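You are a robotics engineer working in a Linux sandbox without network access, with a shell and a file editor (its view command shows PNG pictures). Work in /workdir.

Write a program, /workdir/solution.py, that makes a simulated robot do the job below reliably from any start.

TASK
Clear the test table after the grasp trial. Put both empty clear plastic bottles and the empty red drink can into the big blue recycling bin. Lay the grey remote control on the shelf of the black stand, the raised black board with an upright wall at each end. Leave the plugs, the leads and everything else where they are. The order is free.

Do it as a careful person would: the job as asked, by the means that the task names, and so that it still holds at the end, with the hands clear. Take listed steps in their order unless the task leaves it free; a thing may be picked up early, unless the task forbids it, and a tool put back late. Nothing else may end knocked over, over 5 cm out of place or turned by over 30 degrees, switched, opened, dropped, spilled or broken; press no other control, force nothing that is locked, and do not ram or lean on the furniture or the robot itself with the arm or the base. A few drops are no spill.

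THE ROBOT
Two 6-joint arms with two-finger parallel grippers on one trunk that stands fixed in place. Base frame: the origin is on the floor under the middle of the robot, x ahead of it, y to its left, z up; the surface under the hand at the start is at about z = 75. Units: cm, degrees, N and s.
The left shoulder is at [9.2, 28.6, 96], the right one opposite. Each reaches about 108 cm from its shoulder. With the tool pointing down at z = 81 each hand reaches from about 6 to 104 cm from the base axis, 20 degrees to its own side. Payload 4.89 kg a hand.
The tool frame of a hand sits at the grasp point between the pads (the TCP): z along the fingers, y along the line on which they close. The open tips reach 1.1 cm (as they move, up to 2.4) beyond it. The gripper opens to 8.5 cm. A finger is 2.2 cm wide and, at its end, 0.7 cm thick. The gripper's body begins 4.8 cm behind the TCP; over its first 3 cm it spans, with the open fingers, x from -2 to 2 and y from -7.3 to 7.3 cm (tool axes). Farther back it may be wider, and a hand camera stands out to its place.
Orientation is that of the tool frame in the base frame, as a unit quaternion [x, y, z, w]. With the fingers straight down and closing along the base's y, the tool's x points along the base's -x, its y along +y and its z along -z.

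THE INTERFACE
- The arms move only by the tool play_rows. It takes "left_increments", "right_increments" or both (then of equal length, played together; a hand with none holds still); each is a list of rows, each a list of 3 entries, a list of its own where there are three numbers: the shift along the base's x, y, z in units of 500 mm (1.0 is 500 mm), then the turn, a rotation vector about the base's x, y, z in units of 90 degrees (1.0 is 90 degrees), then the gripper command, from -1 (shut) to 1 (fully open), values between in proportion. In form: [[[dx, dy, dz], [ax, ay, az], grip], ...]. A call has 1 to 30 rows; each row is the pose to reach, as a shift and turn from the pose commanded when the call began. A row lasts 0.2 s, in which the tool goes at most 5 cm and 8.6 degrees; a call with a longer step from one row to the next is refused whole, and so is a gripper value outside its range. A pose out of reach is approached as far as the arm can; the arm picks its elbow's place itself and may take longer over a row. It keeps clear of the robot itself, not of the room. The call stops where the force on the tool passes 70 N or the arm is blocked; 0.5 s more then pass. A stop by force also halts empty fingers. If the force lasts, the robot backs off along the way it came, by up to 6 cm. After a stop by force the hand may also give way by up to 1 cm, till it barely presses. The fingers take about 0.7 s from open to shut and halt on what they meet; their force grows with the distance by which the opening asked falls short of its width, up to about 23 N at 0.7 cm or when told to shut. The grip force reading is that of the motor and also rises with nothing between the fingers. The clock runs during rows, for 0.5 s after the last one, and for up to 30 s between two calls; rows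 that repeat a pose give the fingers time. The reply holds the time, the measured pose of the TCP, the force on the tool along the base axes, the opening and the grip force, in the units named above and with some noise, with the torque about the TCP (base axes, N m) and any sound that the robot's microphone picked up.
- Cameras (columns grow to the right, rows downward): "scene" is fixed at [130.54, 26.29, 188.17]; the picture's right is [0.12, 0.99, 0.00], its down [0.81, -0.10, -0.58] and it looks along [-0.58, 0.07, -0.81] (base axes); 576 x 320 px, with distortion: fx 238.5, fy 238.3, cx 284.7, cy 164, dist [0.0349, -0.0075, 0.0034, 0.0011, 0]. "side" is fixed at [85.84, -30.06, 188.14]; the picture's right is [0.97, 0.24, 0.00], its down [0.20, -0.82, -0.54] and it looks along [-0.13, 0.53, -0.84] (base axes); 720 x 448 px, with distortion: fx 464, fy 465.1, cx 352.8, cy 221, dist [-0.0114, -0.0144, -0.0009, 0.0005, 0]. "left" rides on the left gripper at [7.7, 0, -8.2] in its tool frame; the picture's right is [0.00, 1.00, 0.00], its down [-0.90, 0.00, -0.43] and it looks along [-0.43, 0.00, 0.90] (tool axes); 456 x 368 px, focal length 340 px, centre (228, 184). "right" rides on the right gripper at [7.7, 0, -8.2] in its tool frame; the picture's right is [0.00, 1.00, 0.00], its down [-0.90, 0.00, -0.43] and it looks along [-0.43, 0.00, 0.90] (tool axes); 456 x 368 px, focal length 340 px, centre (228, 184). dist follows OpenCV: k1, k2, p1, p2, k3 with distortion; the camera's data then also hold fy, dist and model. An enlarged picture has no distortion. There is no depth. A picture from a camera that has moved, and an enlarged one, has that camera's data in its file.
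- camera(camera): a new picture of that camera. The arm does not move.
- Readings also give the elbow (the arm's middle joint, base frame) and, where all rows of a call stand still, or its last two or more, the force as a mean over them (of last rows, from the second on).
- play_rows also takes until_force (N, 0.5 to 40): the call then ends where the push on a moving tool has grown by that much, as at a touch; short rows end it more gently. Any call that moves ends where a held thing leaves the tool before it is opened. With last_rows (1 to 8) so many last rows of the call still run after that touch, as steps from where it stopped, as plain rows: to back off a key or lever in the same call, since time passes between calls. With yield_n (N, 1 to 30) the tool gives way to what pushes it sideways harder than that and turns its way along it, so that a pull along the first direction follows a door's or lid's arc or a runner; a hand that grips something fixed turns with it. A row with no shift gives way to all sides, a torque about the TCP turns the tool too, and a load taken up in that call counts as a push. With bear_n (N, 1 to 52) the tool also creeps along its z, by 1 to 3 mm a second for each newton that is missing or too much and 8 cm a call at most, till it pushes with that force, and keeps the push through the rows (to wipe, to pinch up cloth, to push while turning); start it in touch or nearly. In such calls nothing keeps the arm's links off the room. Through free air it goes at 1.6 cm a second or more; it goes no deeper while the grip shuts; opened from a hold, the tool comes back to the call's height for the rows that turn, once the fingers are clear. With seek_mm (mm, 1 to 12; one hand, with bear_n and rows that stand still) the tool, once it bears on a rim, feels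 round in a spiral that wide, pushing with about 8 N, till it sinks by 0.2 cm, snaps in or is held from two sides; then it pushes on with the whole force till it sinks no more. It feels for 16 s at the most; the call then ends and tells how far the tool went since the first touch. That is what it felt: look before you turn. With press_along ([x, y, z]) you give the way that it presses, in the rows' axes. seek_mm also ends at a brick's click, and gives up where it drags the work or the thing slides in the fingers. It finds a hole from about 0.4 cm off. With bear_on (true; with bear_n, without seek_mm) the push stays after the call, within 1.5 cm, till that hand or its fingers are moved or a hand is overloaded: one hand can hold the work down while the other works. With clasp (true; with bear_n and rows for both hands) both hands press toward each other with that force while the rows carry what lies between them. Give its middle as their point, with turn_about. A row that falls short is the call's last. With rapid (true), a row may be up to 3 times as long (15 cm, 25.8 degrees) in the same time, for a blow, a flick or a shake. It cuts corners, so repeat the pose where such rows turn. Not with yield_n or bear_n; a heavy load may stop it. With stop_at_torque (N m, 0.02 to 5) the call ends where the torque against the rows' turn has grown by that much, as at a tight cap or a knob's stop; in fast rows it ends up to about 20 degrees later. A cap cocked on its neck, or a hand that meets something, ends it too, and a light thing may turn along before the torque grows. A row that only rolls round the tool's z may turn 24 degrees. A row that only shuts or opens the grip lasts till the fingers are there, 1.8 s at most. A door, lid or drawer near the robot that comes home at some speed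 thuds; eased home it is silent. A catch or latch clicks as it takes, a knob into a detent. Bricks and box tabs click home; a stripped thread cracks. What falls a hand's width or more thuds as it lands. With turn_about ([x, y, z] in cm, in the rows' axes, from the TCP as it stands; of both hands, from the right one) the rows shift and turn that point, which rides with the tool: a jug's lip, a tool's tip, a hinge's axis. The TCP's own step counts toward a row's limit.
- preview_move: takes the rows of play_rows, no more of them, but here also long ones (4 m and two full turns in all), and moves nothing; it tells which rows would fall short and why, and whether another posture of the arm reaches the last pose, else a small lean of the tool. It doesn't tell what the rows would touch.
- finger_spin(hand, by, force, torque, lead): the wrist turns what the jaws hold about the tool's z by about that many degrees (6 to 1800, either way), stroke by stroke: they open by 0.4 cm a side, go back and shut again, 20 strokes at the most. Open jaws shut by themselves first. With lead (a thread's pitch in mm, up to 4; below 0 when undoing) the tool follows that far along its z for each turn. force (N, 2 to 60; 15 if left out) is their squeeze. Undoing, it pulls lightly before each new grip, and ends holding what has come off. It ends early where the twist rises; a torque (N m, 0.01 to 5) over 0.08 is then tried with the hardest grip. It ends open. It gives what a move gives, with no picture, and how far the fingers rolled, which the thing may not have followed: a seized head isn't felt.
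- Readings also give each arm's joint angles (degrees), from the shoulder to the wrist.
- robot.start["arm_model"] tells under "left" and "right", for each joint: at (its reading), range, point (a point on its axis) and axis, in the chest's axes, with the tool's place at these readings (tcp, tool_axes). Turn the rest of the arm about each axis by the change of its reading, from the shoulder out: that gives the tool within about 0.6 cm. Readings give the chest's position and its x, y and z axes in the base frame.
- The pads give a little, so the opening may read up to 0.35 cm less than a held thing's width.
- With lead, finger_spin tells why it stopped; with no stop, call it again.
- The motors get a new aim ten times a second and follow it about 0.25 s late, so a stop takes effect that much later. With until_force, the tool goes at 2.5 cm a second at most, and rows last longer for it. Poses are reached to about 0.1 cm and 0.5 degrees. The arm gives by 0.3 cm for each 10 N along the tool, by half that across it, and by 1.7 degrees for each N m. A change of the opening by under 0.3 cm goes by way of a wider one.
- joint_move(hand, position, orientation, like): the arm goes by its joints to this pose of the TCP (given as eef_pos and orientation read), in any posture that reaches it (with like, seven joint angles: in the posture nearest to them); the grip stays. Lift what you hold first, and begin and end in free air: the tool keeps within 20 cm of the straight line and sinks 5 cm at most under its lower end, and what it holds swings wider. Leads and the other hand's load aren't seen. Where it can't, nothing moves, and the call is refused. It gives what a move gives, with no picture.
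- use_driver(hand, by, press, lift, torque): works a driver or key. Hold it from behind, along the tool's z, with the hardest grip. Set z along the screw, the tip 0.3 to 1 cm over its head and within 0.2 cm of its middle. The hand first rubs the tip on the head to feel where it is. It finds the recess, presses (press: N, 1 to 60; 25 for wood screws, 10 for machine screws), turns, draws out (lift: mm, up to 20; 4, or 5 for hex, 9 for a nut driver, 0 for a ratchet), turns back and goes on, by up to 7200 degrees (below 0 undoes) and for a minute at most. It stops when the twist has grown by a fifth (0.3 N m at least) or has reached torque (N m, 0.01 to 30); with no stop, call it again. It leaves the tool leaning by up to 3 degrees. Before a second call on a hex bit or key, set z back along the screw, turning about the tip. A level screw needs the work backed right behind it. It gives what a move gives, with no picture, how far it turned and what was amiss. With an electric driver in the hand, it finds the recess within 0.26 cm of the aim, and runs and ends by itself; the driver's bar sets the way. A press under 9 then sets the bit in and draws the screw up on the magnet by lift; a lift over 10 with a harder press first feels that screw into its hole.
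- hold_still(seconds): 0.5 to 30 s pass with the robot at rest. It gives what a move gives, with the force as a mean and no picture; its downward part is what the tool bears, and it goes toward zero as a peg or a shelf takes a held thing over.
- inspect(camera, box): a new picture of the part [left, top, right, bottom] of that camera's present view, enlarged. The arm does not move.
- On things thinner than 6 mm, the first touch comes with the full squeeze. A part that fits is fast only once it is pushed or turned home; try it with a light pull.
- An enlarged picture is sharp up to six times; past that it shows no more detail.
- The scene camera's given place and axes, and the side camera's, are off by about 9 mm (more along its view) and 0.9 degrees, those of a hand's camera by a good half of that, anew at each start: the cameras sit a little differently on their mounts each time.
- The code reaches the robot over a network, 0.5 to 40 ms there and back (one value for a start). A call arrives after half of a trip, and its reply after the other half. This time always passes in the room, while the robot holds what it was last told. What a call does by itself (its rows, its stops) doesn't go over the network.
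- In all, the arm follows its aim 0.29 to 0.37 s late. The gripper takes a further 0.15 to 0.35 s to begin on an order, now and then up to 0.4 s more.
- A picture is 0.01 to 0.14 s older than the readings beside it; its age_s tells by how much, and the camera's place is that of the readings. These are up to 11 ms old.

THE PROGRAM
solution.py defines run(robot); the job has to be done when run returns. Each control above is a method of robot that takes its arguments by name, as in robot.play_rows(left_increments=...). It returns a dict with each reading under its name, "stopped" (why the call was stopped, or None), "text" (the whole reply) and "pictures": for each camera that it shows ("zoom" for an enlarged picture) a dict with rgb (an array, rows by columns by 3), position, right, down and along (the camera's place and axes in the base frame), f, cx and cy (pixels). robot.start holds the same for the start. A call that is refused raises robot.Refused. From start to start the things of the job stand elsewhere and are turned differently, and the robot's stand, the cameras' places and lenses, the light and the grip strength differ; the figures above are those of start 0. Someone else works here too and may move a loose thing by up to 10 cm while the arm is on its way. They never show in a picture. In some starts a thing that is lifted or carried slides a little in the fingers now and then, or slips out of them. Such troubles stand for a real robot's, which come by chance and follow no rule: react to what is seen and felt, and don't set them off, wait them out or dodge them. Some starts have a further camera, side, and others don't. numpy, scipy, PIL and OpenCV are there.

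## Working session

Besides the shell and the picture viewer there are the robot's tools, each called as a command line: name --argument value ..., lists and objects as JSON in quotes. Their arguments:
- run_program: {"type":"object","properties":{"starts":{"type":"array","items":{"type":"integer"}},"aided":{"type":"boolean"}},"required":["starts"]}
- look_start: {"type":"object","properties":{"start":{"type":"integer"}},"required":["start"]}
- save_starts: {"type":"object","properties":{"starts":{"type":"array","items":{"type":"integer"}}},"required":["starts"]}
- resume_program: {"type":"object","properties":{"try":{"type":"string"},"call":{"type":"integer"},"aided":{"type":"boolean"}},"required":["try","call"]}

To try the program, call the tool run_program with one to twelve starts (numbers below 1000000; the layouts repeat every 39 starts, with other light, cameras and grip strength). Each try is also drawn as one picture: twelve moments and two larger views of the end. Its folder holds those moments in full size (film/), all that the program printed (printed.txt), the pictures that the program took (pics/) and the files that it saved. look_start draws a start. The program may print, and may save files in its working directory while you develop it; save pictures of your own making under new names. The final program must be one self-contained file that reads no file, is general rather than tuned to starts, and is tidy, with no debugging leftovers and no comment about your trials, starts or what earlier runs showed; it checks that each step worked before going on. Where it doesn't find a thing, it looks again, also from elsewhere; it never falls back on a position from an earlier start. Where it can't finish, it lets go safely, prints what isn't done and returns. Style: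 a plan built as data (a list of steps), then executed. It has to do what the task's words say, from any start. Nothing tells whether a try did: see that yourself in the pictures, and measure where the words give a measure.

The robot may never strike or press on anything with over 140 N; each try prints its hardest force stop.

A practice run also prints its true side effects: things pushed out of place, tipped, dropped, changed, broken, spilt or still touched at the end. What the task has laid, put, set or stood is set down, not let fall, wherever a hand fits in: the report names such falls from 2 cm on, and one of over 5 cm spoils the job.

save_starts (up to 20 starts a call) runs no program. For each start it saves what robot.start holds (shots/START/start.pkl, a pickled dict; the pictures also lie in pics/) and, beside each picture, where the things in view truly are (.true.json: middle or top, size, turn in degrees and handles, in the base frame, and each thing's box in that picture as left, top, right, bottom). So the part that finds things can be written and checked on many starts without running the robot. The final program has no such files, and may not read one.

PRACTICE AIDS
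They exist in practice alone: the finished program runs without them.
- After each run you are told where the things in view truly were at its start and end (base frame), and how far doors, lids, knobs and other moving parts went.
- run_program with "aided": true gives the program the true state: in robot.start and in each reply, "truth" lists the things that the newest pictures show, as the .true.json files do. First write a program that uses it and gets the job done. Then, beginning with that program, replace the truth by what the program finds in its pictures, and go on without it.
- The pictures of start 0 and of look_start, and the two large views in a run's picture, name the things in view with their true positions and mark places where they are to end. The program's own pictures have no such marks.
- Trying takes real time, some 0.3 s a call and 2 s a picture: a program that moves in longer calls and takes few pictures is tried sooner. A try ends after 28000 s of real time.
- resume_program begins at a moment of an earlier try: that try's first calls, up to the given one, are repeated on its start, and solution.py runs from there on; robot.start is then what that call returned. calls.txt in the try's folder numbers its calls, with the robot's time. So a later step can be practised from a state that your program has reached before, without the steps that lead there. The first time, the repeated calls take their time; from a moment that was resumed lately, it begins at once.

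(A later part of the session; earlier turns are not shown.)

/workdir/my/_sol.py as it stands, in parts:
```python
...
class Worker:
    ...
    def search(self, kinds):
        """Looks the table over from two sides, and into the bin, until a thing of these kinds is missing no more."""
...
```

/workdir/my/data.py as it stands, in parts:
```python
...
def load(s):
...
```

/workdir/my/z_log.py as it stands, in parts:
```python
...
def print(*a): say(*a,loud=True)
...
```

```bash
cd /workdir && grep -v afar runs/028_start16/trace.txt | cut -c1-150 | head -52; grep -n -i -E "crack|crush|crunch|sound|thud" runs/028_start16/calls.txt | head; python - <<'E'
import pickle,numpy as np
L=pickle.load(open('/workdir/runs/028_start16/log.pkl','rb'))
last=None
for i,e in enumerate(L):
    for t in e['reply'].get('truth',[]):
        if t['name']=='drink can':
            k={a:(np.round(b,0).tolist() if not isinstance(b,(str,dict,type(None))) else b) for a,b in t.items() if a in('centre','tilt','size')}
            if k!=last: print(i+1,e['readings']['time_s'],k)
            last=k
E
```

```text
24 p9 bin[31.5,30.4,75.0]S err 0.1 0d t0
38 p14 stand [97.3 54.8] 0.0 0.49
49 p16 search remote[104.8,12.3,76.0]106 err 0.1 -0d t0 | bottle[69.5,5.3,78.2]148 err 0.2 -1d t90 | bottle[83.3,20.3,78.2]-110 err 0.2 0d t90 | can[3
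57 p18 exam can[34.8,59.7,81.1]S err 0.2 0d t0
66 p22 bin[31.5,30.4,75.0]S err 0.1 0d t0
110 p26 bin[33.2,4.3,75.0]S err 0.1 0d t0
115 p27 exam can[34.8,59.7,81.1]S err 0.2 0d t0
115 p28   direct l t24 y0.00 o3 2.3 1.7
184 p34 bin[33.2,4.3,75.0]S err 0.1 0d t0
192 p35 exam bottle[69.4,5.1,78.2]148 err 0.0 -1d t90
192 p36   reach_onto_table l t0 y0.00 o9 2.4 2.3
256 p49 touch -0.8 16.2
277 p56 exam bottle[32.9,-19.6,78.2]19 err 0.1 179d t90
277 p57   reach_onto_table r t15 y0.00 o9 2.3 1.9
312 p62 STOP stopped in row 7 (right hand): the held thing left the tool; the commanded pose is now the measured 
313 p62 the bottle slipped out of the fingers; trying again
326 p65 exam bottle[83.1,20.4,78.2]-110 err 0.1 1d t90
326 p66 NUDGE plan bottle [8.  0.5]
326 p66   direct l t44 y0.00 o10 2.2 2.0
346 p67 BIN SEEMED MOVED bin[32.8,4.6,75.0]S err 0.4 0d t0
356 p72 bin[33.2,4.4,75.0]S err 0.2 0d t0
356 p72 the bin has been moved; trying again
370 p75 exam bottle[83.2,20.3,78.2]-110 err 0.1 0d t90
370 p76 NUDGE plan bottle [0.8 7.6]
370 p76   direct l t44 y0.00 o10 1.5 2.3
376 p78 BIN SEEMED MOVED bin[32.7,4.9,75.0]S err 0.7 0d t0
409 p87 bin[33.2,4.4,75.0]S err 0.2 0d t0
409 p87 the bin has been moved; trying again
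422 p90 exam bottle[83.2,20.3,78.2]-111 err 0.1 -0d t90
422 p91   direct l t44 y0.00 o10 2.2 2.3
508 p101 bin[33.3,4.4,75.0]S err 0.2 0d t0
528 p103 search remote[104.8,12.3,76.0]106 err 0.1 -0d t0 | bottle[33.8,-16.4,78.2]21 err 0.2 179d t90
542 p105 exam bottle[33.9,-16.5,78.2]21 err 0.1 179d t90
542 p106 NUDGE plan bottle [-2.   5.5]
542 p106   reach_onto_table r t15 y0.00 o2 2.4 1.9
542 p107 BIN SEEMED MOVED bin[33.6,4.1,75.0]S err 0.5 0d t0
577 p115 bin[33.3,4.4,75.0]S err 0.2 0d t0
577 p115 the bin has been moved; trying again
587 p117 exam bottle[33.8,-16.5,78.2]21 err 0.2 180d t90
587 p118   reach_onto_table r t15 y0.00 o9 0.3 1.9
640 p127 exam bottle[35.4,-17.0,85.2]S err 0.1 0d t0
640 p128   direct r t12 y0.00 o10 2.4 2.1
703 p139 bin[33.2,4.3,75.0]S err 0.1 0d t0
723 p143 exam remote[104.8,12.3,76.0]107 err 0.1 1d t0
740 p148 bin[33.2,4.5,75.0]S err 0.2 0d t0
787 p152 bin[31.9,-21.2,75.0]S err 0.2 0d t0
800 p153 exam remote[104.7,12.3,76.0]106 err 0.1 -0d t0
800 p154   swing l -3.6
832 p157 exam remote[102.4,8.4,76.0]158 err 0.0 -1d t0
832 p158   direct l t32 y0.00 o1 2.4 2.2
850 p160 STOP stopped in row 7 (left hand): the held thing left the tool; the commanded pose is now the measured o
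851 p160 the remote slipped out of the fingers; trying again
1 8.1 {'centre': [35.0, 60.0, 81.0], 'size': [7.0, 7.0, 12.0], 'tilt': 0}
31 150.5 {'centre': [49.0, 26.0, 105.0], 'size': [7.0, 7.0, 12.0], 'tilt': 16}
32 157.5 {'centre': [29.0, 2.0, 112.0], 'size': [7.0, 7.0, 12.0], 'tilt': 0}
33 184.3 {'centre': [29.0, 2.0, 82.0], 'size': [7.0, 7.0, 12.0], 'tilt': 0}
151 787.0 {'centre': [28.0, -24.0, 82.0], 'size': [7.0, 7.0, 12.0], 'tilt': 0}
172 975.6 {'centre': [27.0, 28.0, 82.0], 'size': [7.0, 7.0, 12.0], 'tilt': 0}
```

```bash
cd /workdir && python - <<'E'
import pickle,numpy as np,glob,re
L=pickle.load(open('/workdir/runs/028_start16/log.pkl','rb'))
for i,e in enumerate(L[:140]):
    r=e['readings']
    for h in ('left','right'):
        if r[h+'_finger_force']>1.5: print(i+1,r['time_s'],h,r[h+'_finger_force'],r[h+'_opening'],np.round(r[h+'_eef_pos']).tolist(),[l for l in r['text'].split('\n') if re.search('sound|heard|micro',l)])
print('---- can forces in all logged runs')
for f in sorted(glob.glob('/workdir/runs/0[12]*/log.pkl'))[-30:]:
    L=pickle.load(open(f,'rb')); F=[(e['readings'][h+'_finger_force'],e['readings'][h+'_opening']) for e in L for h in ('left','right') if e['readings'][h+'_finger_force']>1.5 and 6.45<e['readings'][h+'_opening']<7]
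    if F: print(f.split('/')[3],max(F),end='; ')
E
grep -il "broken" runs/*/printed.txt runs/*/calls.txt 2>/dev/null | head; cat my/z_grip.py | head -40
```

```text
31 150.5 left 10.0 5.9 [49.0, 25.0, 108.0] []
32 157.5 left 10.0 5.9 [29.0, 2.0, 115.0] []
41 225.3 left 14.8 2.94 [62.0, 10.0, 88.0] []
42 228.0 left 14.5 2.94 [59.0, 5.0, 91.0] []
43 230.2 left 16.1 3.02 [56.0, 1.0, 95.0] []
44 232.3 left 15.9 3.02 [53.0, -2.0, 100.0] []
45 234.2 left 16.3 3.02 [49.0, -8.0, 102.0] []
46 236.1 left 16.0 3.02 [44.0, -14.0, 105.0] []
47 240.9 left 16.3 3.02 [38.0, -19.0, 106.0] []
48 244.3 left 16.2 3.02 [40.0, -17.0, 102.0] []
49 247.6 left 16.3 3.02 [42.0, -15.0, 99.0] []
98 461.8 left 11.4 2.99 [78.0, 8.0, 87.0] []
99 479.0 left 10.8 2.99 [33.0, 9.0, 125.0] []
123 609.9 right 11.3 3.05 [44.0, -13.0, 88.0] []
124 612.0 right 11.1 3.05 [41.0, -17.0, 89.0] []
125 614.1 right 11.0 3.05 [38.0, -20.0, 91.0] []
126 620.1 right 10.8 3.05 [35.0, -24.0, 101.0] []
135 665.2 right 12.8 3.07 [36.0, -17.0, 104.0] []
136 668.1 right 12.4 3.07 [39.0, -15.0, 113.0] []
137 675.0 right 11.4 3.04 [38.0, 2.0, 125.0] []
---- can forces in all logged runs
018_start49 (6.9, 6.48); 018_start54 (5.4, 6.47); 022_start1 (11.1, 6.51); 022_start17 (8.6, 6.48); 025_start23 (9.5, 6.47); 026_start22 (9.3, 6.46); 027_start30 (10.2, 6.47); 027_start7 (9.0, 6.5); 028_start27 (13.1, 6.46); 
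def run(robot):
    b=Body(robot); h='left'
    for o in [7.4,7.0,6.65,6.55,6.5,6.45,6.4,6.35,6.3,6.25,6.2,6.1,6.0,5.9]:
        b.set_grip(h,o); r=b.readings
        print(o,r[h+'_opening'],r[h+'_finger_force'],r['time_s'],[l for l in r['text'].split('\n') if 'sound' in l.lower()],end=' | ')
        b.force(h); r=b.readings
        print(r[h+'_opening'],r[h+'_finger_force'])
```

```bash
cd /workdir && awk '$2>110 && $2<152' runs/028_start16/calls.txt | tr '\n' ';'; echo; awk '$2>205 && $2<227' runs/028_start16/calls.txt | tr '\n' ';'; echo; grep -l "6.65" runs/0*/printed.txt | head; for f in $(grep -l "^6.65" runs/0*/printed.txt); do echo $f; cut -c1-120 $f; done; python - <<'E'
import pickle,numpy as np,glob,re
for f in sorted(glob.glob('/workdir/runs/0[12]*/log.pkl'))[-36:]:
    L=pickle.load(open(f,'rb')); out=[]; prev=None
    for e in L:
        cur=[(e['readings'][h+'_finger_force'],e['readings'][h+'_opening']) for h in ('left','right') if e['readings'][h+'_finger_force']>1.5]
        if cur and not prev: out.append('%.0f@%.2f'%cur[0])
        prev=cur
    print(f.split('/')[3][1:].replace('start',''),*out,end=' | ')
E
```

```text
59 110.4 s play_rows;60 110.4 s camera;61 110.5 s inspect;62 115.4 s play_rows;63 115.4 s camera;64 115.8 s inspect;65 124.4 s play_rows;66 126.5 s play_rows;67 126.5 s inspect;68 126.6 s camera;69 131.4 s play_rows;70 133.8 s play_rows;71 135.0 s play_rows;72 136.4 s play_rows;73 138.0 s play_rows;74 140.2 s play_rows;75 144.2 s play_rows;76 147.7 s play_rows;77 150.5 s play_rows;78 150.5 s inspect;
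100 207.7 s play_rows;101 209.3 s play_rows;102 210.8 s play_rows;103 210.8 s inspect;104 213.9 s play_rows;105 213.9 s inspect;106 214.1 s camera;107 218.8 s play_rows;108 220.4 s play_rows;109 221.6 s play_rows;110 223.3 s play_rows;111 225.3 s play_rows;112 225.9 s inspect;
runs/006_start1/printed.txt
runs/009_start1/printed.txt
runs/025_start0/printed.txt
runs/006_start1/printed.txt
7.4 7.4 0.1 51.8 [] | 7.4 0.2
7.0 7.02 0.2 54.6 [] | 7.02 0.0
6.65 6.63 0.0 57.4 [] | 6.63 0.0
6.55 6.63 0.0 59.5 [] | 6.63 0.1
6.5 6.57 2.0 62.5 [] | 6.57 1.7
6.45 6.57 2.1 64.6 [] | 6.57 0.7
6.4 6.5 2.8 67.1 [] | 6.5 2.8
6.35 6.5 5.6 69.6 [] | 6.5 5.2
6.3 6.5 5.2 71.8 [] | 6.5 5.3
6.25 6.49 9.1 73.9 [] | 6.49 8.9
6.2 6.49 8.4 76.0 [] | 6.49 9.1
6.1 6.43 13.2 78.8 [] | 6.43 12.7
6.0 6.41 15.7 81.6 [] | 6.41 15.7
5.9 6.31 16.7 84.3 [] | 6.31 16.4
17_7 9@6.29 8@3.06 12@3.04 21@0.00 | 18_42 11@6.50 11@2.98 11@2.99 26@0.00 | 18_43 9@6.48 8@3.01 9@3.00 22@0.01 | 18_44 9@6.47 10@2.98 13@3.03 20@0.00 | 18_45 6@6.39 15@3.00 16@3.04 | 18_47 11@6.36 14@3.02 16@3.13 28@0.00 | 18_49 7@6.48 10@3.07 13@3.04 24@0.00 | 18_50 9@6.44 11@3.01 12@3.01 21@0.02 | 18_51 8@6.41 7@3.04 12@2.98 20@0.00 | 18_52 8@6.44 9@3.01 11@3.06 19@0.00 | 18_53 12@6.36 10@2.98 12@3.00 30@0.00 | 18_54 5@6.47 13@3.04 12@3.03 16@0.00 | 18_55 6@6.23 6@2.98 10@3.00 20@0.01 | 21_18 | 21_27 | 22_1 11@6.51 13@3.05 10@3.01 29@0.00 | 22_17 9@6.48 13@3.01 21@0.03 | 22_23 11@3.00 13@3.08 33@0.03 | 22_24 12@6.19 16@3.00 33@0.02 | 22_27 9@6.31 12@3.04 10@3.00 32@0.01 32@0.00 | 22_3 10@3.00 10@3.03 28@0.00 | 23_23 10@5.99 | 24_17 | 25_0 8@6.18 8@2.99 19@0.01 | 25_23 10@6.47 30@0.01 | 25_3 11@6.43 26@0.00 | 26_0 10@6.12 13@3.00 18@0.01 | 26_22 4@8.59 9@6.46 11@2.98 16@3.03 | 26_3 10@6.42 10@3.00 11@3.04 29@0.00 | 27_22 10@6.33 10@3.04 12@3.01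 13@3.00 26@5.29 | 27_30 10@6.47 10@5.82 8@3.02 7@3.00 9@2.99 18@5.25 | 27_7 9@6.50 12@3.05 9@3.02 12@3.01 15@0.00 16@5.33 | 28_11 8@6.26 11@6.44 11@2.99 10@2.99 12@3.04 31@0.02 23@5.30 | 28_16 10@5.90 15@2.94 11@2.99 11@3.05 13@3.07 32@0.00 23@5.34 | 28_22 12@6.30 12@3.00 12@2.98 13@3.03 26@5.33 | 28_27 13@6.46 11@3.00 12@3.00 9@5.87 13@3.09 31@0.01 23@5.28 | 
```

```bash
cd /workdir && cut -c1-120 runs/009_start1/printed.txt | head -20; cat > solution.py <<'E'
def run(robot):
    r = robot.hold_still(seconds=0.5)
    print({k: r[k] for k in r if k.startswith("left") and "joint" not in k})
E
```

```text
   pic 1 scene setup bottle[26.1,2.2,85.5]-94/0 bin[31.2,0.8,88.5]160/0 bottle[83.1,-19.7,78.1]-21/90 can[35.4,3.7,81.5]
   pic 2 left rim bottle[26.1,2.2,85.5]-94/0 bin[31.2,0.8,88.5]160/0 bottle[83.1,-19.7,78.1]-21/90 can[35.4,3.7,81.5]52/
rim 0.76 [0.3  0.91 0.15]
lifted 0.76 [-0.26 -0.63 -1.91] [-0.1, 0.11, -0.04]
   pic 3 scene bin lifted bottle[26.8,2.2,85.8]-89/2 bin[32.0,1.1,88.8]164/2 bottle[83.1,-19.7,78.1]-21/90 can[36.3,4.8,
carry None [-0.4, -1.8, -1.9] [-0.01, 0.15, -0.08]
   pic 4 scene bin carried bottle[27.5,2.4,85.9]-90/2 bin[32.6,1.2,88.8]164/2 bottle[83.1,-19.7,78.1]-21/90 can[37.0,4.9
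carry None [0.8, 0.2, 0.2] [-0.18, -0.06, 0.03]
   pic 5 scene bin carried bottle[27.4,-21.6,85.9]-90/2 bin[32.6,-22.8,88.8]164/2 bottle[83.1,-19.7,78.1]-21/90 can[37.0
carry None [0.2, -0.3, -1.1] [-0.17, -0.03, 0.02]
   pic 6 scene bin carried bottle[27.4,-21.7,85.9]-89/2 bin[32.6,-22.8,88.8]164/2 bottle[83.1,-19.7,78.1]-21/90 can[36.9
   pic 7 scene bin moved bottle[27.5,-22.1,85.5]-89/0 bin[32.7,-23.1,88.5]164/0 bottle[83.1,-19.7,78.1]-21/90 can[37.1,-
   pic 8 right rim bottle[27.5,-22.1,85.5]-89/0 bin[32.7,-23.1,88.5]164/0 bottle[83.1,-19.7,78.1]-21/90 can[37.1,-19.7,8
rim 0.63 [-0.31 -0.49  0.26]
lifted 0.63 [-0.08  0.36 -2.  ] [0.0, -0.05, 0.01]
   pic 9 scene bin lifted bottle[26.6,-22.9,85.7]-85/1 bin[31.9,-23.5,88.7]169/1 bottle[83.1,-19.7,78.1]-21/90 can[35.6,
carry None [-0.8, 0.6, -2.8] [-0.03, -0.02, 0.01]
   pic 10 scene bin carried bottle[26.6,-23.0,85.8]-85/1 bin[31.9,-23.6,88.7]169/1 bottle[83.1,-19.7,78.1]-21/90 can[35.
carry None [0.8, -0.4, 0.5] [0.1, -0.1, 0.01]
   pic 11 scene bin carried bottle[26.6,1.0,85.8]-85/1 bin[31.9,0.4,88.7]169/1 bottle[83.1,-19.7,78.1]-21/90 can[35.6,4.
```

resume_program --try "028_start16" --call 75

```text
start 16: the program ran to its end; ended at 146 s after 1 calls; force stops 0; side effects: recycling was pushed out of place; can is still touched; picture: runs/029_start16/film.png
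truly, at the start (base frame, cm): water bottle middle [69.4, 5.1, 78.1], turned -121.0 degrees; recycling bin middle [31.4, 30.3, 88.5], turned 86.0 degrees; water bottle middle [83.1, 20.3, 78.1], turned -21.0 degrees; drink can middle [34.8, 59.5, 81.1], turned -146.0 degrees; remote control middle [104.8, 12.4, 75.9], turned 107.0 degrees; black stand shelf top [96.8, 54.8, 100.6], turned -90.0 degrees
truly, at the end (base frame, cm): water bottle middle [69.4, 5.1, 78.1], turned -121.0 degrees; recycling bin middle [33.1, 4.3, 88.5], turned 80.0 degrees; water bottle middle [83.1, 20.3, 78.1], turned -21.0 degrees; drink can middle [36.6, 54.0, 86.3], turned 179.0 degrees; remote control middle [104.8, 12.4, 75.9], turned 107.0 degrees; black stand shelf top [96.8, 54.8, 100.6], turned -90.0 degrees; wooden peg middle [56.7, 91.2, 78.5], turned -90.0 degrees; switch lead middle [69.0, 29.6, 75.4]
truly, parts that move: rail carriage slides from 0 (shut) to 90 (open) mm: 0 at the start, 0 to 0 on the way, 0 at the end
{'left_eef_pos': [37.62, 54.77, 89.13], 'left_orientation': [-0.361, 0.931, 0.04, 0.017], 'left_ft_force': [0.3, -0.4, -0.3], 'left_mean force': [0.17, -0.17, -0.19], 'left_ft_torque': [0.0, 0.01, 0.02], 'left_opening': 5.91, 'left_finger_force': 10.8, 'left_elbow': [-0.84, 34.97, 137.39]}
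```

```bash
cd /workdir; ls; cat mk.sh; wc -l src/*; ls my; cat solution.py
```

```text
m.png
mk.sh
my
pics
runs
shots
solution.py
src
src_v0
start0
trace.txt
#!/bin/bash
cd /workdir; cat src/[a-y]_*.py $1 > solution.py; python -c "import solution"
  153 src/a_kin.py
  294 src/b_world.py
  103 src/c_body.py
  450 src/d_grasp.py
  125 src/e_view.py
  232 src/f_find.py
   70 src/g_eyes.py
  477 src/h_work.py
   48 src/i_plan.py
 1952 total
_sol.py
afar.py
cand0.pkl
cand1.pkl
data.py
dry.sh
e50.py
e51.py
e52.py
e53.py
e54.py
ed.py
ev.py
ev2.py
faces.pkl
lib.py
lm.py
logs.py
m.png
m_scene.png
m_side.png
mont.py
mounts.pkl
o1.txt
o2.txt
pm.py
rows.pkl
solution_020.py
src_before_rescue
src_before_watch
sweep.png
sweep.py
sweep2.py
t1.py
t10.py
t11.py
t12.py
t13.py
t14.py
t15.py
t16.py
t17.py
t18.py
t19.py
t2.py
t20.py
t21.py
t22.py
t23.py
t24.py
t25.py
t3.py
t30.py
t31.py
t32.py
t33.py
t34.py
t35.py
t36.py
t37.py
t38.py
t39.py
t4.py
t40.py
t41.py
t42.py
t43.py
t44.py
t45.py
t46.py
t47.py
t48.py
t49.py
t5.py
t50.py
t6.py
t7.py
t8.py
t9.py
top.png
top.py
wire.png
wire.py
z_aided.py
z_aided_keep.py
z_bin.py
z_common.py
z_drop.py
z_feel.py
z_feel2.py
z_flip.py
z_grip.py
z_log.py
z_look.py
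z_nudge.py
z_only_bottle.py
z_only_can.py
z_p1.py
z_resume.py
z_run.py
z_wall.py
def run(robot):
    r = robot.hold_still(seconds=0.5)
    print({k: r[k] for k in r if k.startswith("left") and "joint" not in k})
```

```bash
cd /workdir; cat src/h_work.py
```

```text
# ---------------------------------------------------------------- the work

WANTED = {"can": 1, "bottle": 2, "remote": 1}
CONVINCING = {"bottle": 0.26, "can": 0.3, "remote": 0.32, "bin": 0.15}  # the quality of a Sighting that is believed
SQUEEZE = {"bottle": 11, "can": 9, "remote": 16}  # N; empty bottles and cans are easily crushed
LOOKOUTS = PARKED + np.array([(0, 0, 0, 0, 0, 0), (0, 0, 0, 0, 20, 0), (0, 0, 0, 0, -20, 0), (-30, 10, 0, 20, 0, 0)])
OVER_NEAR_TABLE = PARKED + np.array([(0, 0, 0, -22, 0, 0), (0, 0, 0, -16, -18, 0), (18, 0, 0, -20, 0, 0), (0, 0, 0, -24, -32, 0)])
# The points to look at, measured from the foot of the stand's middle.
VANTAGE_POINTS = np.array([(-14, -44, 0), (-40, 10, 0), (-64, 22, 0), (-62, -12, 0), (8, -40, 0), (-38, -22, 0), (-56, -50, 0),
                           (-62, -88, 0), (0, 0, 25), (-60, 56, 0), (-22, 28, 0), (10, 28, 0)], float)
OVER_THINGS, OVER_BIN = TABLE + 13, TABLE + BIN_HEIGHT + 2


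def believed(sighting):
    return sighting is not None and sighting.quality > CONVINCING[sighting.thing.kind] and sighting.seen > 0.6


class Worker:
    """Looks, plans and acts, and checks what came of it."""

    def __init__(self, robot):
        self.body, self.world = Body(robot), World(floor=OVER_BIN)
        self.eyes = Eyes(robot, self.body)
        self.rng = np.random.default_rng(0)
        self.bin_home = None     # where the bin belongs
        self.bin_measured = None  # where it was when last measured from above
        self.scene_error = None  # of its place as the scene camera sees it
        self.loads = {}          # for the hand that holds a thing, that thing's balls
        self.last_seen = None    # where to begin looking for a thing that is gone
        self.doubted = None      # where a thing last seemed to have been moved from
        self.look_alikes = []

    # -- getting about

    def clearance(self, hand, joints):
        self.world.joints = {name: self.body.joints(name) for name in HANDS}
        return self.world.clearance(hand, joints, self.body.opening(hand), self.loads.get(hand))

    def at_rest(self):
        """The room as it is when the idle arm has been parked."""
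        return replace(self.world, joints=dict.fromkeys(HANDS, PARKED))

    def travel(self, hand, joints):
        for _ in range(8):
            if np.abs(joints - self.body.joints(hand)).max() < 1:
                return
            path = find_path(self.body.joints(hand), joints, partial(self.clearance, hand), self.rng)
            if not path:
                break
            legs = legs_of(path, partial(self.world.near_bin, hand, load=self.loads.get(hand)))
            if all(self.go_along(hand, *leg) for leg in legs):
                return
        raise Trouble("there is no free way")

    def go_along(self, hand, start, end, near_bin):
        """One leg of a path; near the bin after a glance at it, and feeling the way down. False calls for a new path."""
        if near_bin and self.glance_at_bin():
            return False
        sinks = tool_pose(hand, end)[2, 3] < tool_pose(hand, start)[2, 3]
        care = {"step": 1.0, "until_force": 5} if near_bin and sinks else {}
        stopped = self.body.sweep(hand, start, end, **care)
        if stopped and not by_slip(stopped):
            self.body.sweep(hand, self.body.joints(hand), start, step=2)
            raise Trouble("the arm met something on its way")
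        if stopped and hand in self.loads and not self.body.holds(hand):
            raise Trouble(stopped)
        return not stopped

    def park(self, hand):
        if np.abs(PARKED - self.body.joints(hand)).max() > 3:
            self.travel(hand, PARKED)

    def go_to(self, hand, pose):
        self.park(other(hand))
        self.travel(hand, solve_joints(hand, pose))

    # -- looking

    def look_at(self, point, distance, tilt, avoid):
        """A view of the point by a free hand, unlike those to avoid, to which it is added. None where there is none."""
        postures = {hand: self.body.joints(hand) for hand in HANDS if hand not in self.loads}
        found = plan_view(self.at_rest(), postures, point, distance, tilt, avoid)
        if not found:
            return None
        hand, pose = found
        avoid.append(pose @ CAMERA)
        try:
            self.go_to(hand, pose)
        except Trouble:
            return None
        self.body.set_grip(hand, FULL_OPENING)
        return self.eyes.from_hand(hand)

    def missing(self):
        return [kind for kind, count in WANTED.items() if sum(t.kind == kind for t in self.world.things) < count]

    def waiting(self, kind):
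        """The things of this kind that are not yet in their place, the most promising first."""
        things = [t for t in self.world.things if t.kind == kind and not self.world.in_place(t)]
        return sorted(things, key=lambda t: (t.setbacks, t.middle[0]))

    def sightings(self, view, kinds, known):
        """The believed Sightings outside the bin that are none of the known things, the best first."""
        view.cover(map(shell, known))
        sightings = [s for s in sight_things(view, self.world, kinds) if believed(s) and not self.world.in_bin(s.thing)]
        return sorted(sightings, key=lambda sighting: -sighting.quality)

    def notice(self, view):
        """Adds the missing things that this view shows."""
        for sighting in self.sightings(view, self.missing(), self.world.things + self.look_alikes):
            thing = sighting.thing
            if thing.kind in self.missing() and all(np.linalg.norm(t.middle - thing.middle) > 4.5 for t in self.world.things):
                self.world.things.append(thing)

    def search(self, kinds):
        """Looks the table over from two sides, and into the bin, until a thing of these kinds is missing no more."""
        points = list(place_points(self.world.stand, VANTAGE_POINTS))
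        if self.last_seen is not None:
            points = sorted([np.r_[self.last_seen[:2], TABLE], *points], key=lambda p: np.linalg.norm(p - self.last_seen))
        stations = [(point, []) for point in points]
        self.world.floor = OVER_THINGS
        try:
            for tilt, leeway in ((24, 0), (36, 10)):
                self.world.leeway = leeway
                for point, avoid in stations:
                    if not set(kinds) & set(self.missing()):
                        return
                    view = self.look_at(point, 52, tilt, avoid)
                    if view:
                        self.notice(view)
                self.look_alikes = []
                self.look_for_stray(kinds)
        finally:
            self.world.floor, self.world.leeway = TABLE, 0

    def look_for_stray(self, kinds):
        """Adds a bottle or the can that slipped out of the fingers and is seen to have fallen into the bin."""
        kinds = [kind for kind in kinds if kind in self.missing() and kind != "remote"]
        if kinds and self.last_seen is not None and np.linalg.norm(self.last_seen[:2] - self.world.bin) < 2 * BIN_RIM:
            spot = self.new_in_bin(self.world.things)
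            if spot is not None:
                self.world.things.append(Thing(kinds[0], frame(np.r_[spot, BIN_FLOOR + OUTLINES[kinds[0]][-1, 0]], Z, X)))

    def examine(self, thing):
        """Measures the thing's pose from close by, and forgets the thing when it is not there."""
        others, avoid = self.world.without(thing).things, []
        for _ in range(3):
            view = self.look_at(thing.middle, 32, 36 if thing.standing else 0, avoid)
            if not view:
                continue
            sightings = self.sightings(view, [thing.kind], others) + [fit([view], thing)]
            sightings = [s for s in sightings if believed(s) and np.linalg.norm(s.thing.middle - thing.middle) < 16]
            if sightings:
                seen = max(sightings, key=lambda sighting: sighting.quality).thing
                centred = np.linalg.norm(seen.middle - thing.middle) < 3.8
                thing.pose, avoid = seen.pose, []
                if centred:
                    if thing.kind == "remote":
                        thing.pose = frame(thing.middle, thing.axis, Z if shows_buttons(view, thing) else -Z)
                    return
        self.world = self.world.without(thing)
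        self.look_alikes.append(thing)
        raise Trouble(f"the {thing.kind} is not where it was seen")

    def measure_bin(self, carried=False):
        """Measures the bin's place from above and returns the view. Where someone else has put it, it belongs."""
        avoid = []
        for distance in (42, 42, 55, 55):
            view = self.look_at(np.r_[self.world.bin, TABLE + BIN_HEIGHT], distance, 0, avoid)
            sighting = view and sight_bin([view])
            if believed(sighting):
                break
        else:
            raise Trouble("the bin is not to be seen")
        spot = sighting.thing.middle[:2]
        if self.bin_measured is None:
            self.bin_home = spot
        elif not carried and np.linalg.norm(spot - self.bin_measured) > 3:
            self.bin_home = self.bin_home + spot - self.bin_measured
        self.world.shift_bin(spot)
        self.bin_measured = spot
        from_afar, _ = self.bin_from_afar(spot)
        self.scene_error = self.scene_error if from_afar is None else from_afar - spot
        return view

    def new_in_bin(self, known):
        """Where the bin is seen to hold something besides the known things, or None."""
        view = self.measure_bin()
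        view.cover(map(shell, known))
        return stray_in_bin(view, self.world.bin)

    def bin_from_afar(self, spot):
        return track_bin(self.eyes.from_afar(np.r_[spot, TABLE + BIN_HEIGHT / 2]), spot)

    def glance_at_bin(self):
        """Takes note if the scene camera shows that the bin has been moved, and tells whether it did."""
        if self.scene_error is None:
            return False
        expected = self.world.bin + self.scene_error
        seen, gain = self.bin_from_afar(expected)
        if seen is None or gain < 0.12 or np.linalg.norm(seen - expected) < 2.5:
            return False
        self.world.shift_bin(seen - self.scene_error)
        return True

    def follow_bin(self):
        """Measures the bin anew if it seems to have been moved since it was last measured, and tells whether it did."""
        self.glance_at_bin()
        if np.linalg.norm(self.world.bin - self.bin_measured) < 1:
            return False
        self.measure_bin()
        return True

    # -- handling

    def go_in(self, reach, thing):
        """Goes to the hover pose, makes sure that nothing has been moved and goes on to the goal."""
        self.body.set_grip(reach.hand, reach.opening)
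        try:
            self.go_to(reach.hand, reach.hover)
        except Trouble:
            self.world.shunned.append(reach)
            raise
        if self.follow_bin():
            raise Trouble("the bin has been moved")
        false_alarm = self.doubted is not None and np.linalg.norm(self.doubted - thing.middle) < 1
        if not false_alarm and not still_there(self.eyes.from_hand(reach.hand), thing):
            self.doubted = thing.middle
            raise Trouble(f"the {thing.kind} seems to have been moved")
        if self.body.glide(reach.hand, reach.goal, step=0.5, until_force=4):
            self.body.glide(reach.hand, reach.hover)
            self.world.shunned.append(reach)
            raise Trouble("the hand met something on its way in")

    def take(self, thing, grasp, reach):
        hand = reach.hand
        self.go_in(reach, thing)
        if not self.body.squeeze(hand, grasp.width, SQUEEZE[thing.kind]):
            self.world.shunned.append(reach)
            self.body.set_grip(hand, reach.opening)
            self.body.glide(hand, reach.hover)
            raise Trouble(f"the fingers missed the {thing.kind}")
        self.world = self.world.without(thing)
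        self.loads[hand] = load_of(thing.kind, grasp.held)
        self.body.glide(hand, shifted(reach.goal, 1.5 * Z), step=0.6)
        self.body.glide(hand, reach.hover, step=1.5)

    def check_hold(self, hand, kind):
        if not self.body.holds(hand):
            self.loads, self.last_seen = {}, self.body.pose(hand)[:3, 3]
            raise Trouble(f"the {kind} slipped out of the fingers")

    def carry(self, kind, transfer):
        """Brings the held thing to where it touches down: at its place or, failing that, where it was taken."""
        hand, reach, held, tried = transfer.place.hand, transfer.place, transfer.grasp.held, []
        for attempt in range(8):
            self.check_hold(hand, kind)
            if attempt:
                reach = attempt < 6 and transfer.destination(self.at_rest(), hand, kind, held, transfer.grasp.width, tried=tried)
                reach = reach or transfer.pick
            try:
                self.go_to(hand, reach.hover)
                if attempt < 4 and self.follow_bin():
                    continue
            except Trouble:
                self.check_hold(hand, kind)
                self.world.shunned.append(reach)
                continue
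            self.check_hold(hand, kind)
            short = self.lower(kind, reach)
            if self.body.holds(hand) and (short < 2.5 or len(tried) > 2):
                return reach
            tried.append((reach.goal @ held)[:3, 3])
            self.body.glide(hand, reach.hover)
        raise Trouble(f"there is no place for the {kind}")

    def lower(self, kind, reach):
        """Lowers the held thing until it touches. Returns how far short of the goal that was."""
        hand = reach.hand
        if not self.body.glide(hand, shifted(reach.goal, 1.5 * Z), step=0.5, until_force=4):
            self.body.glide(hand, shifted(reach.goal, -0.8 * Z), step=0.15, until_force=2.5)
        askew = kind == "remote" and self.body.pose(hand)[2, 3] > reach.goal[2, 3] + 0.6
        if askew and self.body.holds(hand):
            self.body.glide(hand, reach.goal, step=0.3, until_force=8)
        return self.body.pose(hand)[2, 3] - reach.goal[2, 3]

    def release(self, hand, opening, way_out):
        self.body.set_grip(hand, opening)
        self.loads = {}
        start = self.body.pose(hand)
        self.body.glide(hand, shifted(start, 4 * unit(way_out)), step=1)
        self.body.glide(hand, shifted(start, way_out), step=2)

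    def set_down(self, kind, transfer):
        """Brings the held thing to its place and looks at what came of it."""
        reach = self.carry(kind, transfer)
        placed = Thing(kind, reach.goal @ transfer.grasp.held)
        self.world.things.append(placed)
        self.last_seen = placed.middle
        self.release(reach.hand, reach.opening, (reach.hover - self.body.pose(reach.hand))[:3, 3])
        if self.world.in_bin(placed):
            if self.new_in_bin(self.world.things[:-1]) is None:
                self.world.things.pop()
                raise Trouble(f"the {kind} is not to be seen in the bin")
        elif self.world.in_place(placed):
            self.examine(placed)

    def shift(self, thing, transfer):
        self.take(thing, transfer.grasp, transfer.pick)
        self.set_down(thing.kind, transfer)

    def take_over(self, offer, reach, grasp):
        """Offers the held remote and closes the other hand on it. Tells whether that worked."""
        try:
            self.go_to(offer.hand, offer.goal)
            self.body.set_grip(reach.hand, reach.opening)
            self.travel(reach.hand, solve_joints(reach.hand, reach.hover))
        except Trouble:
            return False
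        arrived = self.body.holds(offer.hand) and not self.body.glide(reach.hand, reach.goal, step=0.5, until_force=4)
        if arrived and self.body.squeeze(reach.hand, grasp.width, SQUEEZE["remote"]):
            return True
        self.body.set_grip(reach.hand, reach.opening)
        self.body.glide(reach.hand, reach.hover)
        return False

    def turn_over(self, remote, handover):
        offer, onward = handover.offer, handover.onward
        self.take(remote, handover.grasp, handover.pick)
        if not self.take_over(offer, onward.pick, onward.grasp):
            self.set_down("remote", Transfer(handover.grasp, handover.pick, handover.pick, reach_onto_shelf))
            self.world.shunned.append(handover.pick)
            raise Trouble("the other hand missed the remote")
        self.release(offer.hand, offer.opening, (offer.hover - offer.goal)[:3, 3])
        self.loads[onward.pick.hand] = load_of("remote", onward.grasp.held)
        self.set_down("remote", replace(onward, pick=onward.place))

    def swing(self, remote, swing):
        hand = swing.pick.hand
        self.go_in(swing.pick, remote)
        self.body.glide(hand, shifted(swing.pick.goal, swing.stroke), step=0.5, until_force=10)
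        self.body.glide(hand, shifted(self.body.pose(hand), -0.08 * swing.stroke), step=1)
        self.body.glide(hand, shifted(self.body.pose(hand), 6 * Z))
        remote.pose = swing.outcome

    def move_bin(self, spot, reach):
        """Pinches the bin's rim and carries it just above the table."""
        hand = reach.hand
        self.go_in(reach, bin_at(self.world.bin))
        self.body.set_grip(hand, 0)
        self.body.glide(hand, shifted(reach.goal, 0.6 * Z), step=0.3)
        for corner in bin_route(self.world.bin, spot)[1:]:
            if self.body.glide(hand, shifted(reach.goal, np.r_[corner - self.world.bin, 0.6]), step=0.5, until_force=10):
                break
        self.body.glide(hand, shifted(self.body.pose(hand), -0.6 * Z), step=0.3)
        self.bin_measured = self.world.bin + (self.body.pose(hand) - reach.goal)[:2, 3]
        self.world.shift_bin(self.bin_measured)
        self.release(hand, reach.opening, 7 * Z)
        self.measure_bin(carried=True)

    def let_go(self):
        """Sets whatever is still held down on what is under it."""
        for hand in list(self.loads):
            start = self.body.pose(hand)
            self.body.glide(hand, shifted(start, (TABLE - start[2, 3]) * Z), step=0.5, until_force=3)
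            self.last_seen = self.body.pose(hand)[:3, 3]
            self.release(hand, min(self.body.opening(hand) + 2, FULL_OPENING), start[:3, 3] - self.last_seen + 2 * Z)

    def advance(self, thing):
        """One move toward bringing the thing to its place."""
        self.last_seen, self.world.leeway = thing.middle, thing.leeway
        self.examine(thing)
        self.follow_bin()
        if self.world.in_place(thing):
            return
        move = plan_job(self.at_rest(), thing)
        if isinstance(move, Swing):
            self.swing(thing, move)
        elif isinstance(move, Handover):
            self.turn_over(thing, move)
        elif move:
            self.shift(thing, move)
        else:
            self.measure_bin()
            spot = find_bin_spot(self.at_rest(), thing, self.bin_home)
            if spot is None:
                self.world.shunned = []
                thing.leeway += 4
                raise Trouble(f"the {thing.kind} is out of reach")
            self.move_bin(spot, plan_bin_move(self.at_rest(), spot))

    # -- the steps of the plan

    def calibrate(self):
        self.stand_clear()
        for hand in HANDS:
            for posture in OVER_NEAR_TABLE:
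                if hand not in self.eyes.calibrated:
                    self.travel(hand, posture)
                    self.eyes.from_hand(hand)
            self.park(hand)

    def overviews(self):
        """Wide views of the table, time after time from other postures."""
        for posture in LOOKOUTS:
            for hand in HANDS:
                self.travel(hand, posture)
            yield [self.eyes.from_hand(hand) for hand in HANDS] + [self.eyes.from_afar()]

    def find_bin(self):
        for views in self.overviews():
            sighting = sight_bin(views)
            if sighting and sighting.cue > 0.3:
                self.world.bin = sighting.thing.middle[:2]
                self.measure_bin()
                self.world.floor = OVER_THINGS
                return
        raise Trouble("the bin is not to be seen")

    def find_stand(self):
        for views in self.overviews():
            rough, avoid = rough_stand(views), []
            shelf = place_points(rough, np.array([(-12, 0, SHELF_HEIGHT)]))[0]
            close = [view for view in (self.look_at(shelf, 55, 30, avoid) for _ in range(2)) if view]
            pose, quality = fit_stand(close + views[:2], rough)
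            if quality > 0.2:
                self.world.stand = pose
                return
        raise Trouble("the stand is not to be seen")

    def find_things(self):
        self.search(WANTED)
        if self.missing():
            raise Trouble("not seen: " + ", ".join(self.missing()))

    def deliver(self, kind, count):
        """Works until so many things of this kind are in their place."""
        self.world.shunned = []
        for thing in self.world.things:
            thing.setbacks = 0
        for _ in range(24):
            if sum(t.kind == kind and self.world.in_place(t) for t in self.world.things) >= count:
                return
            if not self.waiting(kind):
                self.search([kind])
                if kind in self.missing() and not self.waiting(kind):
                    raise Trouble(f"the {kind} is not to be seen")
                continue
            thing = self.waiting(kind)[0]
            try:
                self.advance(thing)
            except Trouble as trouble:
                print(f"{trouble}; trying again")
                self.let_go()
                thing.setbacks += 1
                if all(t.setbacks >= 6 for t in self.waiting(kind) + [thing]):
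                    raise
        raise Trouble("too many attempts")

    def restore_bin(self):
        for _ in range(6):
            if np.linalg.norm(self.world.bin - self.bin_home) < 2.5:
                return
            try:
                self.measure_bin()
                way_back = plan_bin_return(self.at_rest(), self.bin_home)
                if way_back:
                    self.move_bin(*way_back)
            except Trouble as trouble:
                print(f"{trouble}; trying again")
        raise Trouble("the bin cannot be brought back")

    def stand_clear(self):
        for hand in sorted(HANDS, key=lambda hand: -self.body.pose(hand)[2, 3]):
            self.park(hand)
```

```bash
cd /workdir; cat src/c_body.py src/i_plan.py; ls runs | tail -30; cat runs/028_start16/printed.txt | tail -50
```

```text
# ---------------------------------------------------------------- driving the robot

GRIP_STIFFNESS = 28.0  # N for each cm by which the asked opening falls short of a thing's width


class Trouble(Exception):
    """A step did not work as planned."""


def pose_line(a, b, shares):
    """The poses that lie these shares of the way from a to b."""
    turn = Rotation.from_matrix(b[:3, :3] @ a[:3, :3].T).as_rotvec()
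    poses = shifted(a, np.outer(shares, b[:3, 3] - a[:3, 3]))
    poses[:, :3, :3] = Rotation.from_rotvec(np.outer(shares, turn)).as_matrix() @ a[:3, :3]
    return poses


def steps_of(poses):
    """The shift and the turn from each pose to the next."""
    turns = Rotation.from_matrix(poses[1:, :3, :3] @ np.swapaxes(poses[:-1, :3, :3], 1, 2))
    return np.linalg.norm(np.diff(poses[:, :3, 3], axis=0), axis=1), np.degrees(turns.magnitude())


def eased(rows):
    """Shares of a way of so many full-speed rows, with a soft start and end."""
    speeds = np.r_[0.35, 0.7, np.ones(max(int(np.ceil(rows - 2.1)), 0)), 0.7, 0.35] if rows > 1 else np.ones(2)
    return np.cumsum(speeds) / speeds.sum()


def by_slip(stopped):
    return bool(stopped) and "left the tool" in stopped


class Body:
    """The robot's readings and moves, in poses and joint angles."""

    def __init__(self, robot):
        self.robot, self.readings = robot, dict(robot.start)
        self.grip = {hand: FULL_OPENING for hand in HANDS}

    def pose(self, hand):
        pose = np.eye(4)
        pose[:3, :3] = Rotation.from_quat(self.readings[hand + "_orientation"]).as_matrix()
        pose[:3, 3] = self.readings[hand + "_eef_pos"]
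        return pose

    def joints(self, hand):
        return np.delete(np.array(self.readings[hand + "_joint angles"], float), 2)

    def opening(self, hand):
        return self.readings[hand + "_opening"]

    def play(self, hand, poses, **options):
        """Goes through the poses, one for each row. Returns why it was stopped, or None."""
        for first in range(0, len(poses), 30):
            here, part = self.pose(hand), poses[first:first + 30]
            shifts = (part[:, :3, 3] - here[:3, 3]) / 50
            turns = Rotation.from_matrix(part[:, :3, :3] @ here[:3, :3].T).as_rotvec(degrees=True) / 90
            grip = 2 * self.grip[hand] / FULL_OPENING - 1
            rows = [[shift.tolist(), turn.tolist(), grip] for shift, turn in zip(shifts, turns)]
            try:
                self.readings.update(self.robot.play_rows(**{hand + "_increments": rows}, **options))
            except self.robot.Refused as refusal:
                raise Trouble(f"a move was refused: {refusal}") from refusal
            if self.readings["stopped"]:
                return self.readings["stopped"]
        return None

    def glide(self, hand, goal, step=2.5, **options):
        """A straight move of the tool, by at most step cm in a row."""
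        shift, turn = steps_of(np.array([self.pose(hand), goal]))
        stopped = self.play(hand, pose_line(self.pose(hand), goal, eased(max(shift[0] / step, turn[0] / 6))), **options)
        return self.glide(hand, goal, step) if by_slip(stopped) and not options else stopped

    def sweep(self, hand, start, end, step=4.0, **options):
        """A move in which all joints turn evenly, by at most step cm of the tool in a row."""
        line = joint_line(start, end, 0.5)
        shifts, turns = steps_of(tool_pose(hand, line))
        rows = np.maximum.reduce([shifts / 4, turns / 7, np.abs(np.diff(line, axis=0)).max(1) / 8]) * 4 / step
        rows = np.r_[0, np.cumsum(rows)]
        shares = np.interp(eased(rows[-1]) * rows[-1], rows, np.linspace(0, 1, len(line)))
        return self.play(hand, tool_pose(hand, start + np.outer(np.r_[shares, 1, 1], end - start)), **options)

    def set_grip(self, hand, opening):
        if opening != self.grip[hand]:
            self.grip[hand] = float(opening)
            self.play(hand, np.array([self.pose(hand)] * 2))

    def squeeze(self, hand, width, force):
        """Closes on a thing of about this width with about this force. Tells whether something is held."""
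        asked = width - force / GRIP_STIFFNESS
        while asked > max(width - 1.3, 0):
            self.set_grip(hand, asked)
            missing = force - self.readings[hand + "_finger_force"]
            if missing < 0.25 * force:
                return self.opening(hand) < width + 0.6
            asked -= max(missing / GRIP_STIFFNESS, 0.08)
        return False

    def holds(self, hand):
        return self.readings[hand + "_finger_force"] > 2


# ---------------------------------------------------------------- the plan

@dataclass
class Step:
    aim: str
    action: callable
    essential: bool = False  # the later steps cannot do without it


PLAN = [
    Step("calibrate the hand cameras", Worker.calibrate, essential=True),
    Step("find the recycling bin", Worker.find_bin, essential=True),
    Step("find the black stand", Worker.find_stand, essential=True),
    Step("find the bottles, the can and the remote", Worker.find_things),
    Step("put the can into the bin", partial(Worker.deliver, kind="can", count=1)),
    Step("put one bottle into the bin", partial(Worker.deliver, kind="bottle", count=1)),
    Step("put the other bottle into the bin", partial(Worker.deliver, kind="bottle", count=2)),
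    Step("lay the remote on the shelf", partial(Worker.deliver, kind="remote", count=1)),
    Step("leave the bin where it belongs", Worker.restore_bin),
    Step("bring the hands clear", Worker.stand_clear),
]


def execute(worker, steps):
    """Carries the steps out. Returns those that are not done, each with the reason."""
    undone = []
    for i, step in enumerate(steps):
        try:
            step.action(worker)
        except Trouble as trouble:
            undone.append((step, trouble))
            if step.essential:
                return undone + [(later, "not begun") for later in steps[i + 1:]]
    return undone


def run(robot):
    worker, steps = Worker(robot), PLAN
    for _ in range(3):
        undone = execute(worker, steps)
        if not undone:
            print("All is done.")
            return
        steps = PLAN[PLAN.index(undone[0][0]):]
    for step, reason in undone:
        print(f"Not done: {step.aim} ({reason})")
020_start63
020_start64
020_start65
020_start66
020_start67
020_start68
021_start18
021_start27
022_start1
022_start17
022_start23
022_start24
022_start27
022_start3
023_start23
024_start17
025_start0
025_start23
025_start3
026_start0
026_start22
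026_start3
027_start22
027_start30
027_start7
028_start11
028_start16
028_start22
028_start27
029_start16
313 p62 the bottle slipped out of the fingers; trying again
326 p66 NUDGE plan bottle [8.  0.5]
346 p67 BIN SEEMED MOVED bin[32.8,4.6,75.0]S err 0.4 0d t0
356 p72 the bin has been moved; trying again
370 p76 NUDGE plan bottle [0.8 7.6]
376 p78 BIN SEEMED MOVED bin[32.7,4.9,75.0]S err 0.7 0d t0
409 p87 the bin has been moved; trying again
542 p106 NUDGE plan bottle [-2.   5.5]
542 p107 BIN SEEMED MOVED bin[33.6,4.1,75.0]S err 0.5 0d t0
577 p115 the bin has been moved; trying again
851 p160 the remote slipped out of the fingers; trying again
979 p173 All is done.
```

```bash
cd /workdir; ls runs/028_start16; awk '{print substr($0,1,110)}' runs/028_start16/calls.txt | sed -n 70,130p; wc -l runs/028_start16/calls.txt
```

```text
calls.txt
eyes.pkl
film
film.png
log.pkl
pics
printed.txt
solution.py
trace.txt
70 133.8 s play_rows
71 135.0 s play_rows
72 136.4 s play_rows
73 138.0 s play_rows
74 140.2 s play_rows
75 144.2 s play_rows
76 147.7 s play_rows
77 150.5 s play_rows
78 150.5 s inspect
79 152.7 s play_rows
80 155.1 s play_rows
81 157.5 s play_rows
82 157.6 s inspect
83 164.3 s play_rows
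84 170.7 s play_rows
85 173.9 s play_rows
86 175.5 s play_rows
87 177.3 s play_rows
88 180.9 s play_rows
89 184.3 s play_rows
90 184.3 s camera
91 184.4 s inspect
92 187.3 s play_rows
93 190.3 s play_rows
94 192.3 s play_rows
95 192.4 s camera
96 193.0 s inspect
97 198.1 s play_rows
98 201.0 s play_rows
99 201.0 s inspect
100 207.7 s play_rows
101 209.3 s play_rows
102 210.8 s play_rows
103 210.8 s inspect
104 213.9 s play_rows
105 213.9 s inspect
106 214.1 s camera
107 218.8 s play_rows
108 220.4 s play_rows
109 221.6 s play_rows
110 223.3 s play_rows
111 225.3 s play_rows
112 225.9 s inspect
113 228.0 s play_rows
114 228.1 s inspect
115 230.2 s play_rows
116 230.2 s inspect
117 232.3 s play_rows
118 232.3 s inspect
119 234.2 s play_rows
120 234.2 s inspect
121 236.1 s play_rows
122 236.2 s inspect
123 238.0 s play_rows
124 239.5 s play_rows
125 240.9 s play_rows
126 240.9 s inspect
127 244.3 s play_rows
128 244.3 s inspect
129 247.6 s play_rows
130 247.7 s inspect
477 runs/028_start16/calls.txt
```

```bash
cd /workdir; cut -c1-190 runs/028_start16/trace.txt | awk '$1>=125 && $1<=200' | head -80
```

```text
126 p29 afar off 0.7 belief 0.1 at 0 gain 0.02
150 p31 afar off 0.2 belief 0.1 at 0 gain 0.00
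158 p32 afar off 0.3 belief 0.1 at 0 gain 0.00
184 p34 afar off 0.1 belief 0.1 at 0 gain 0.29
184 p34 bin[33.2,4.3,75.0]S err 0.1 0d t0
192 p35 exam bottle[69.4,5.1,78.2]148 err 0.0 -1d t90
192 p36 afar off 0.1 belief 0.1 at 0 gain 0.00
192 p36   reach_onto_table l t0 y0.00 o9 2.4 2.3
```

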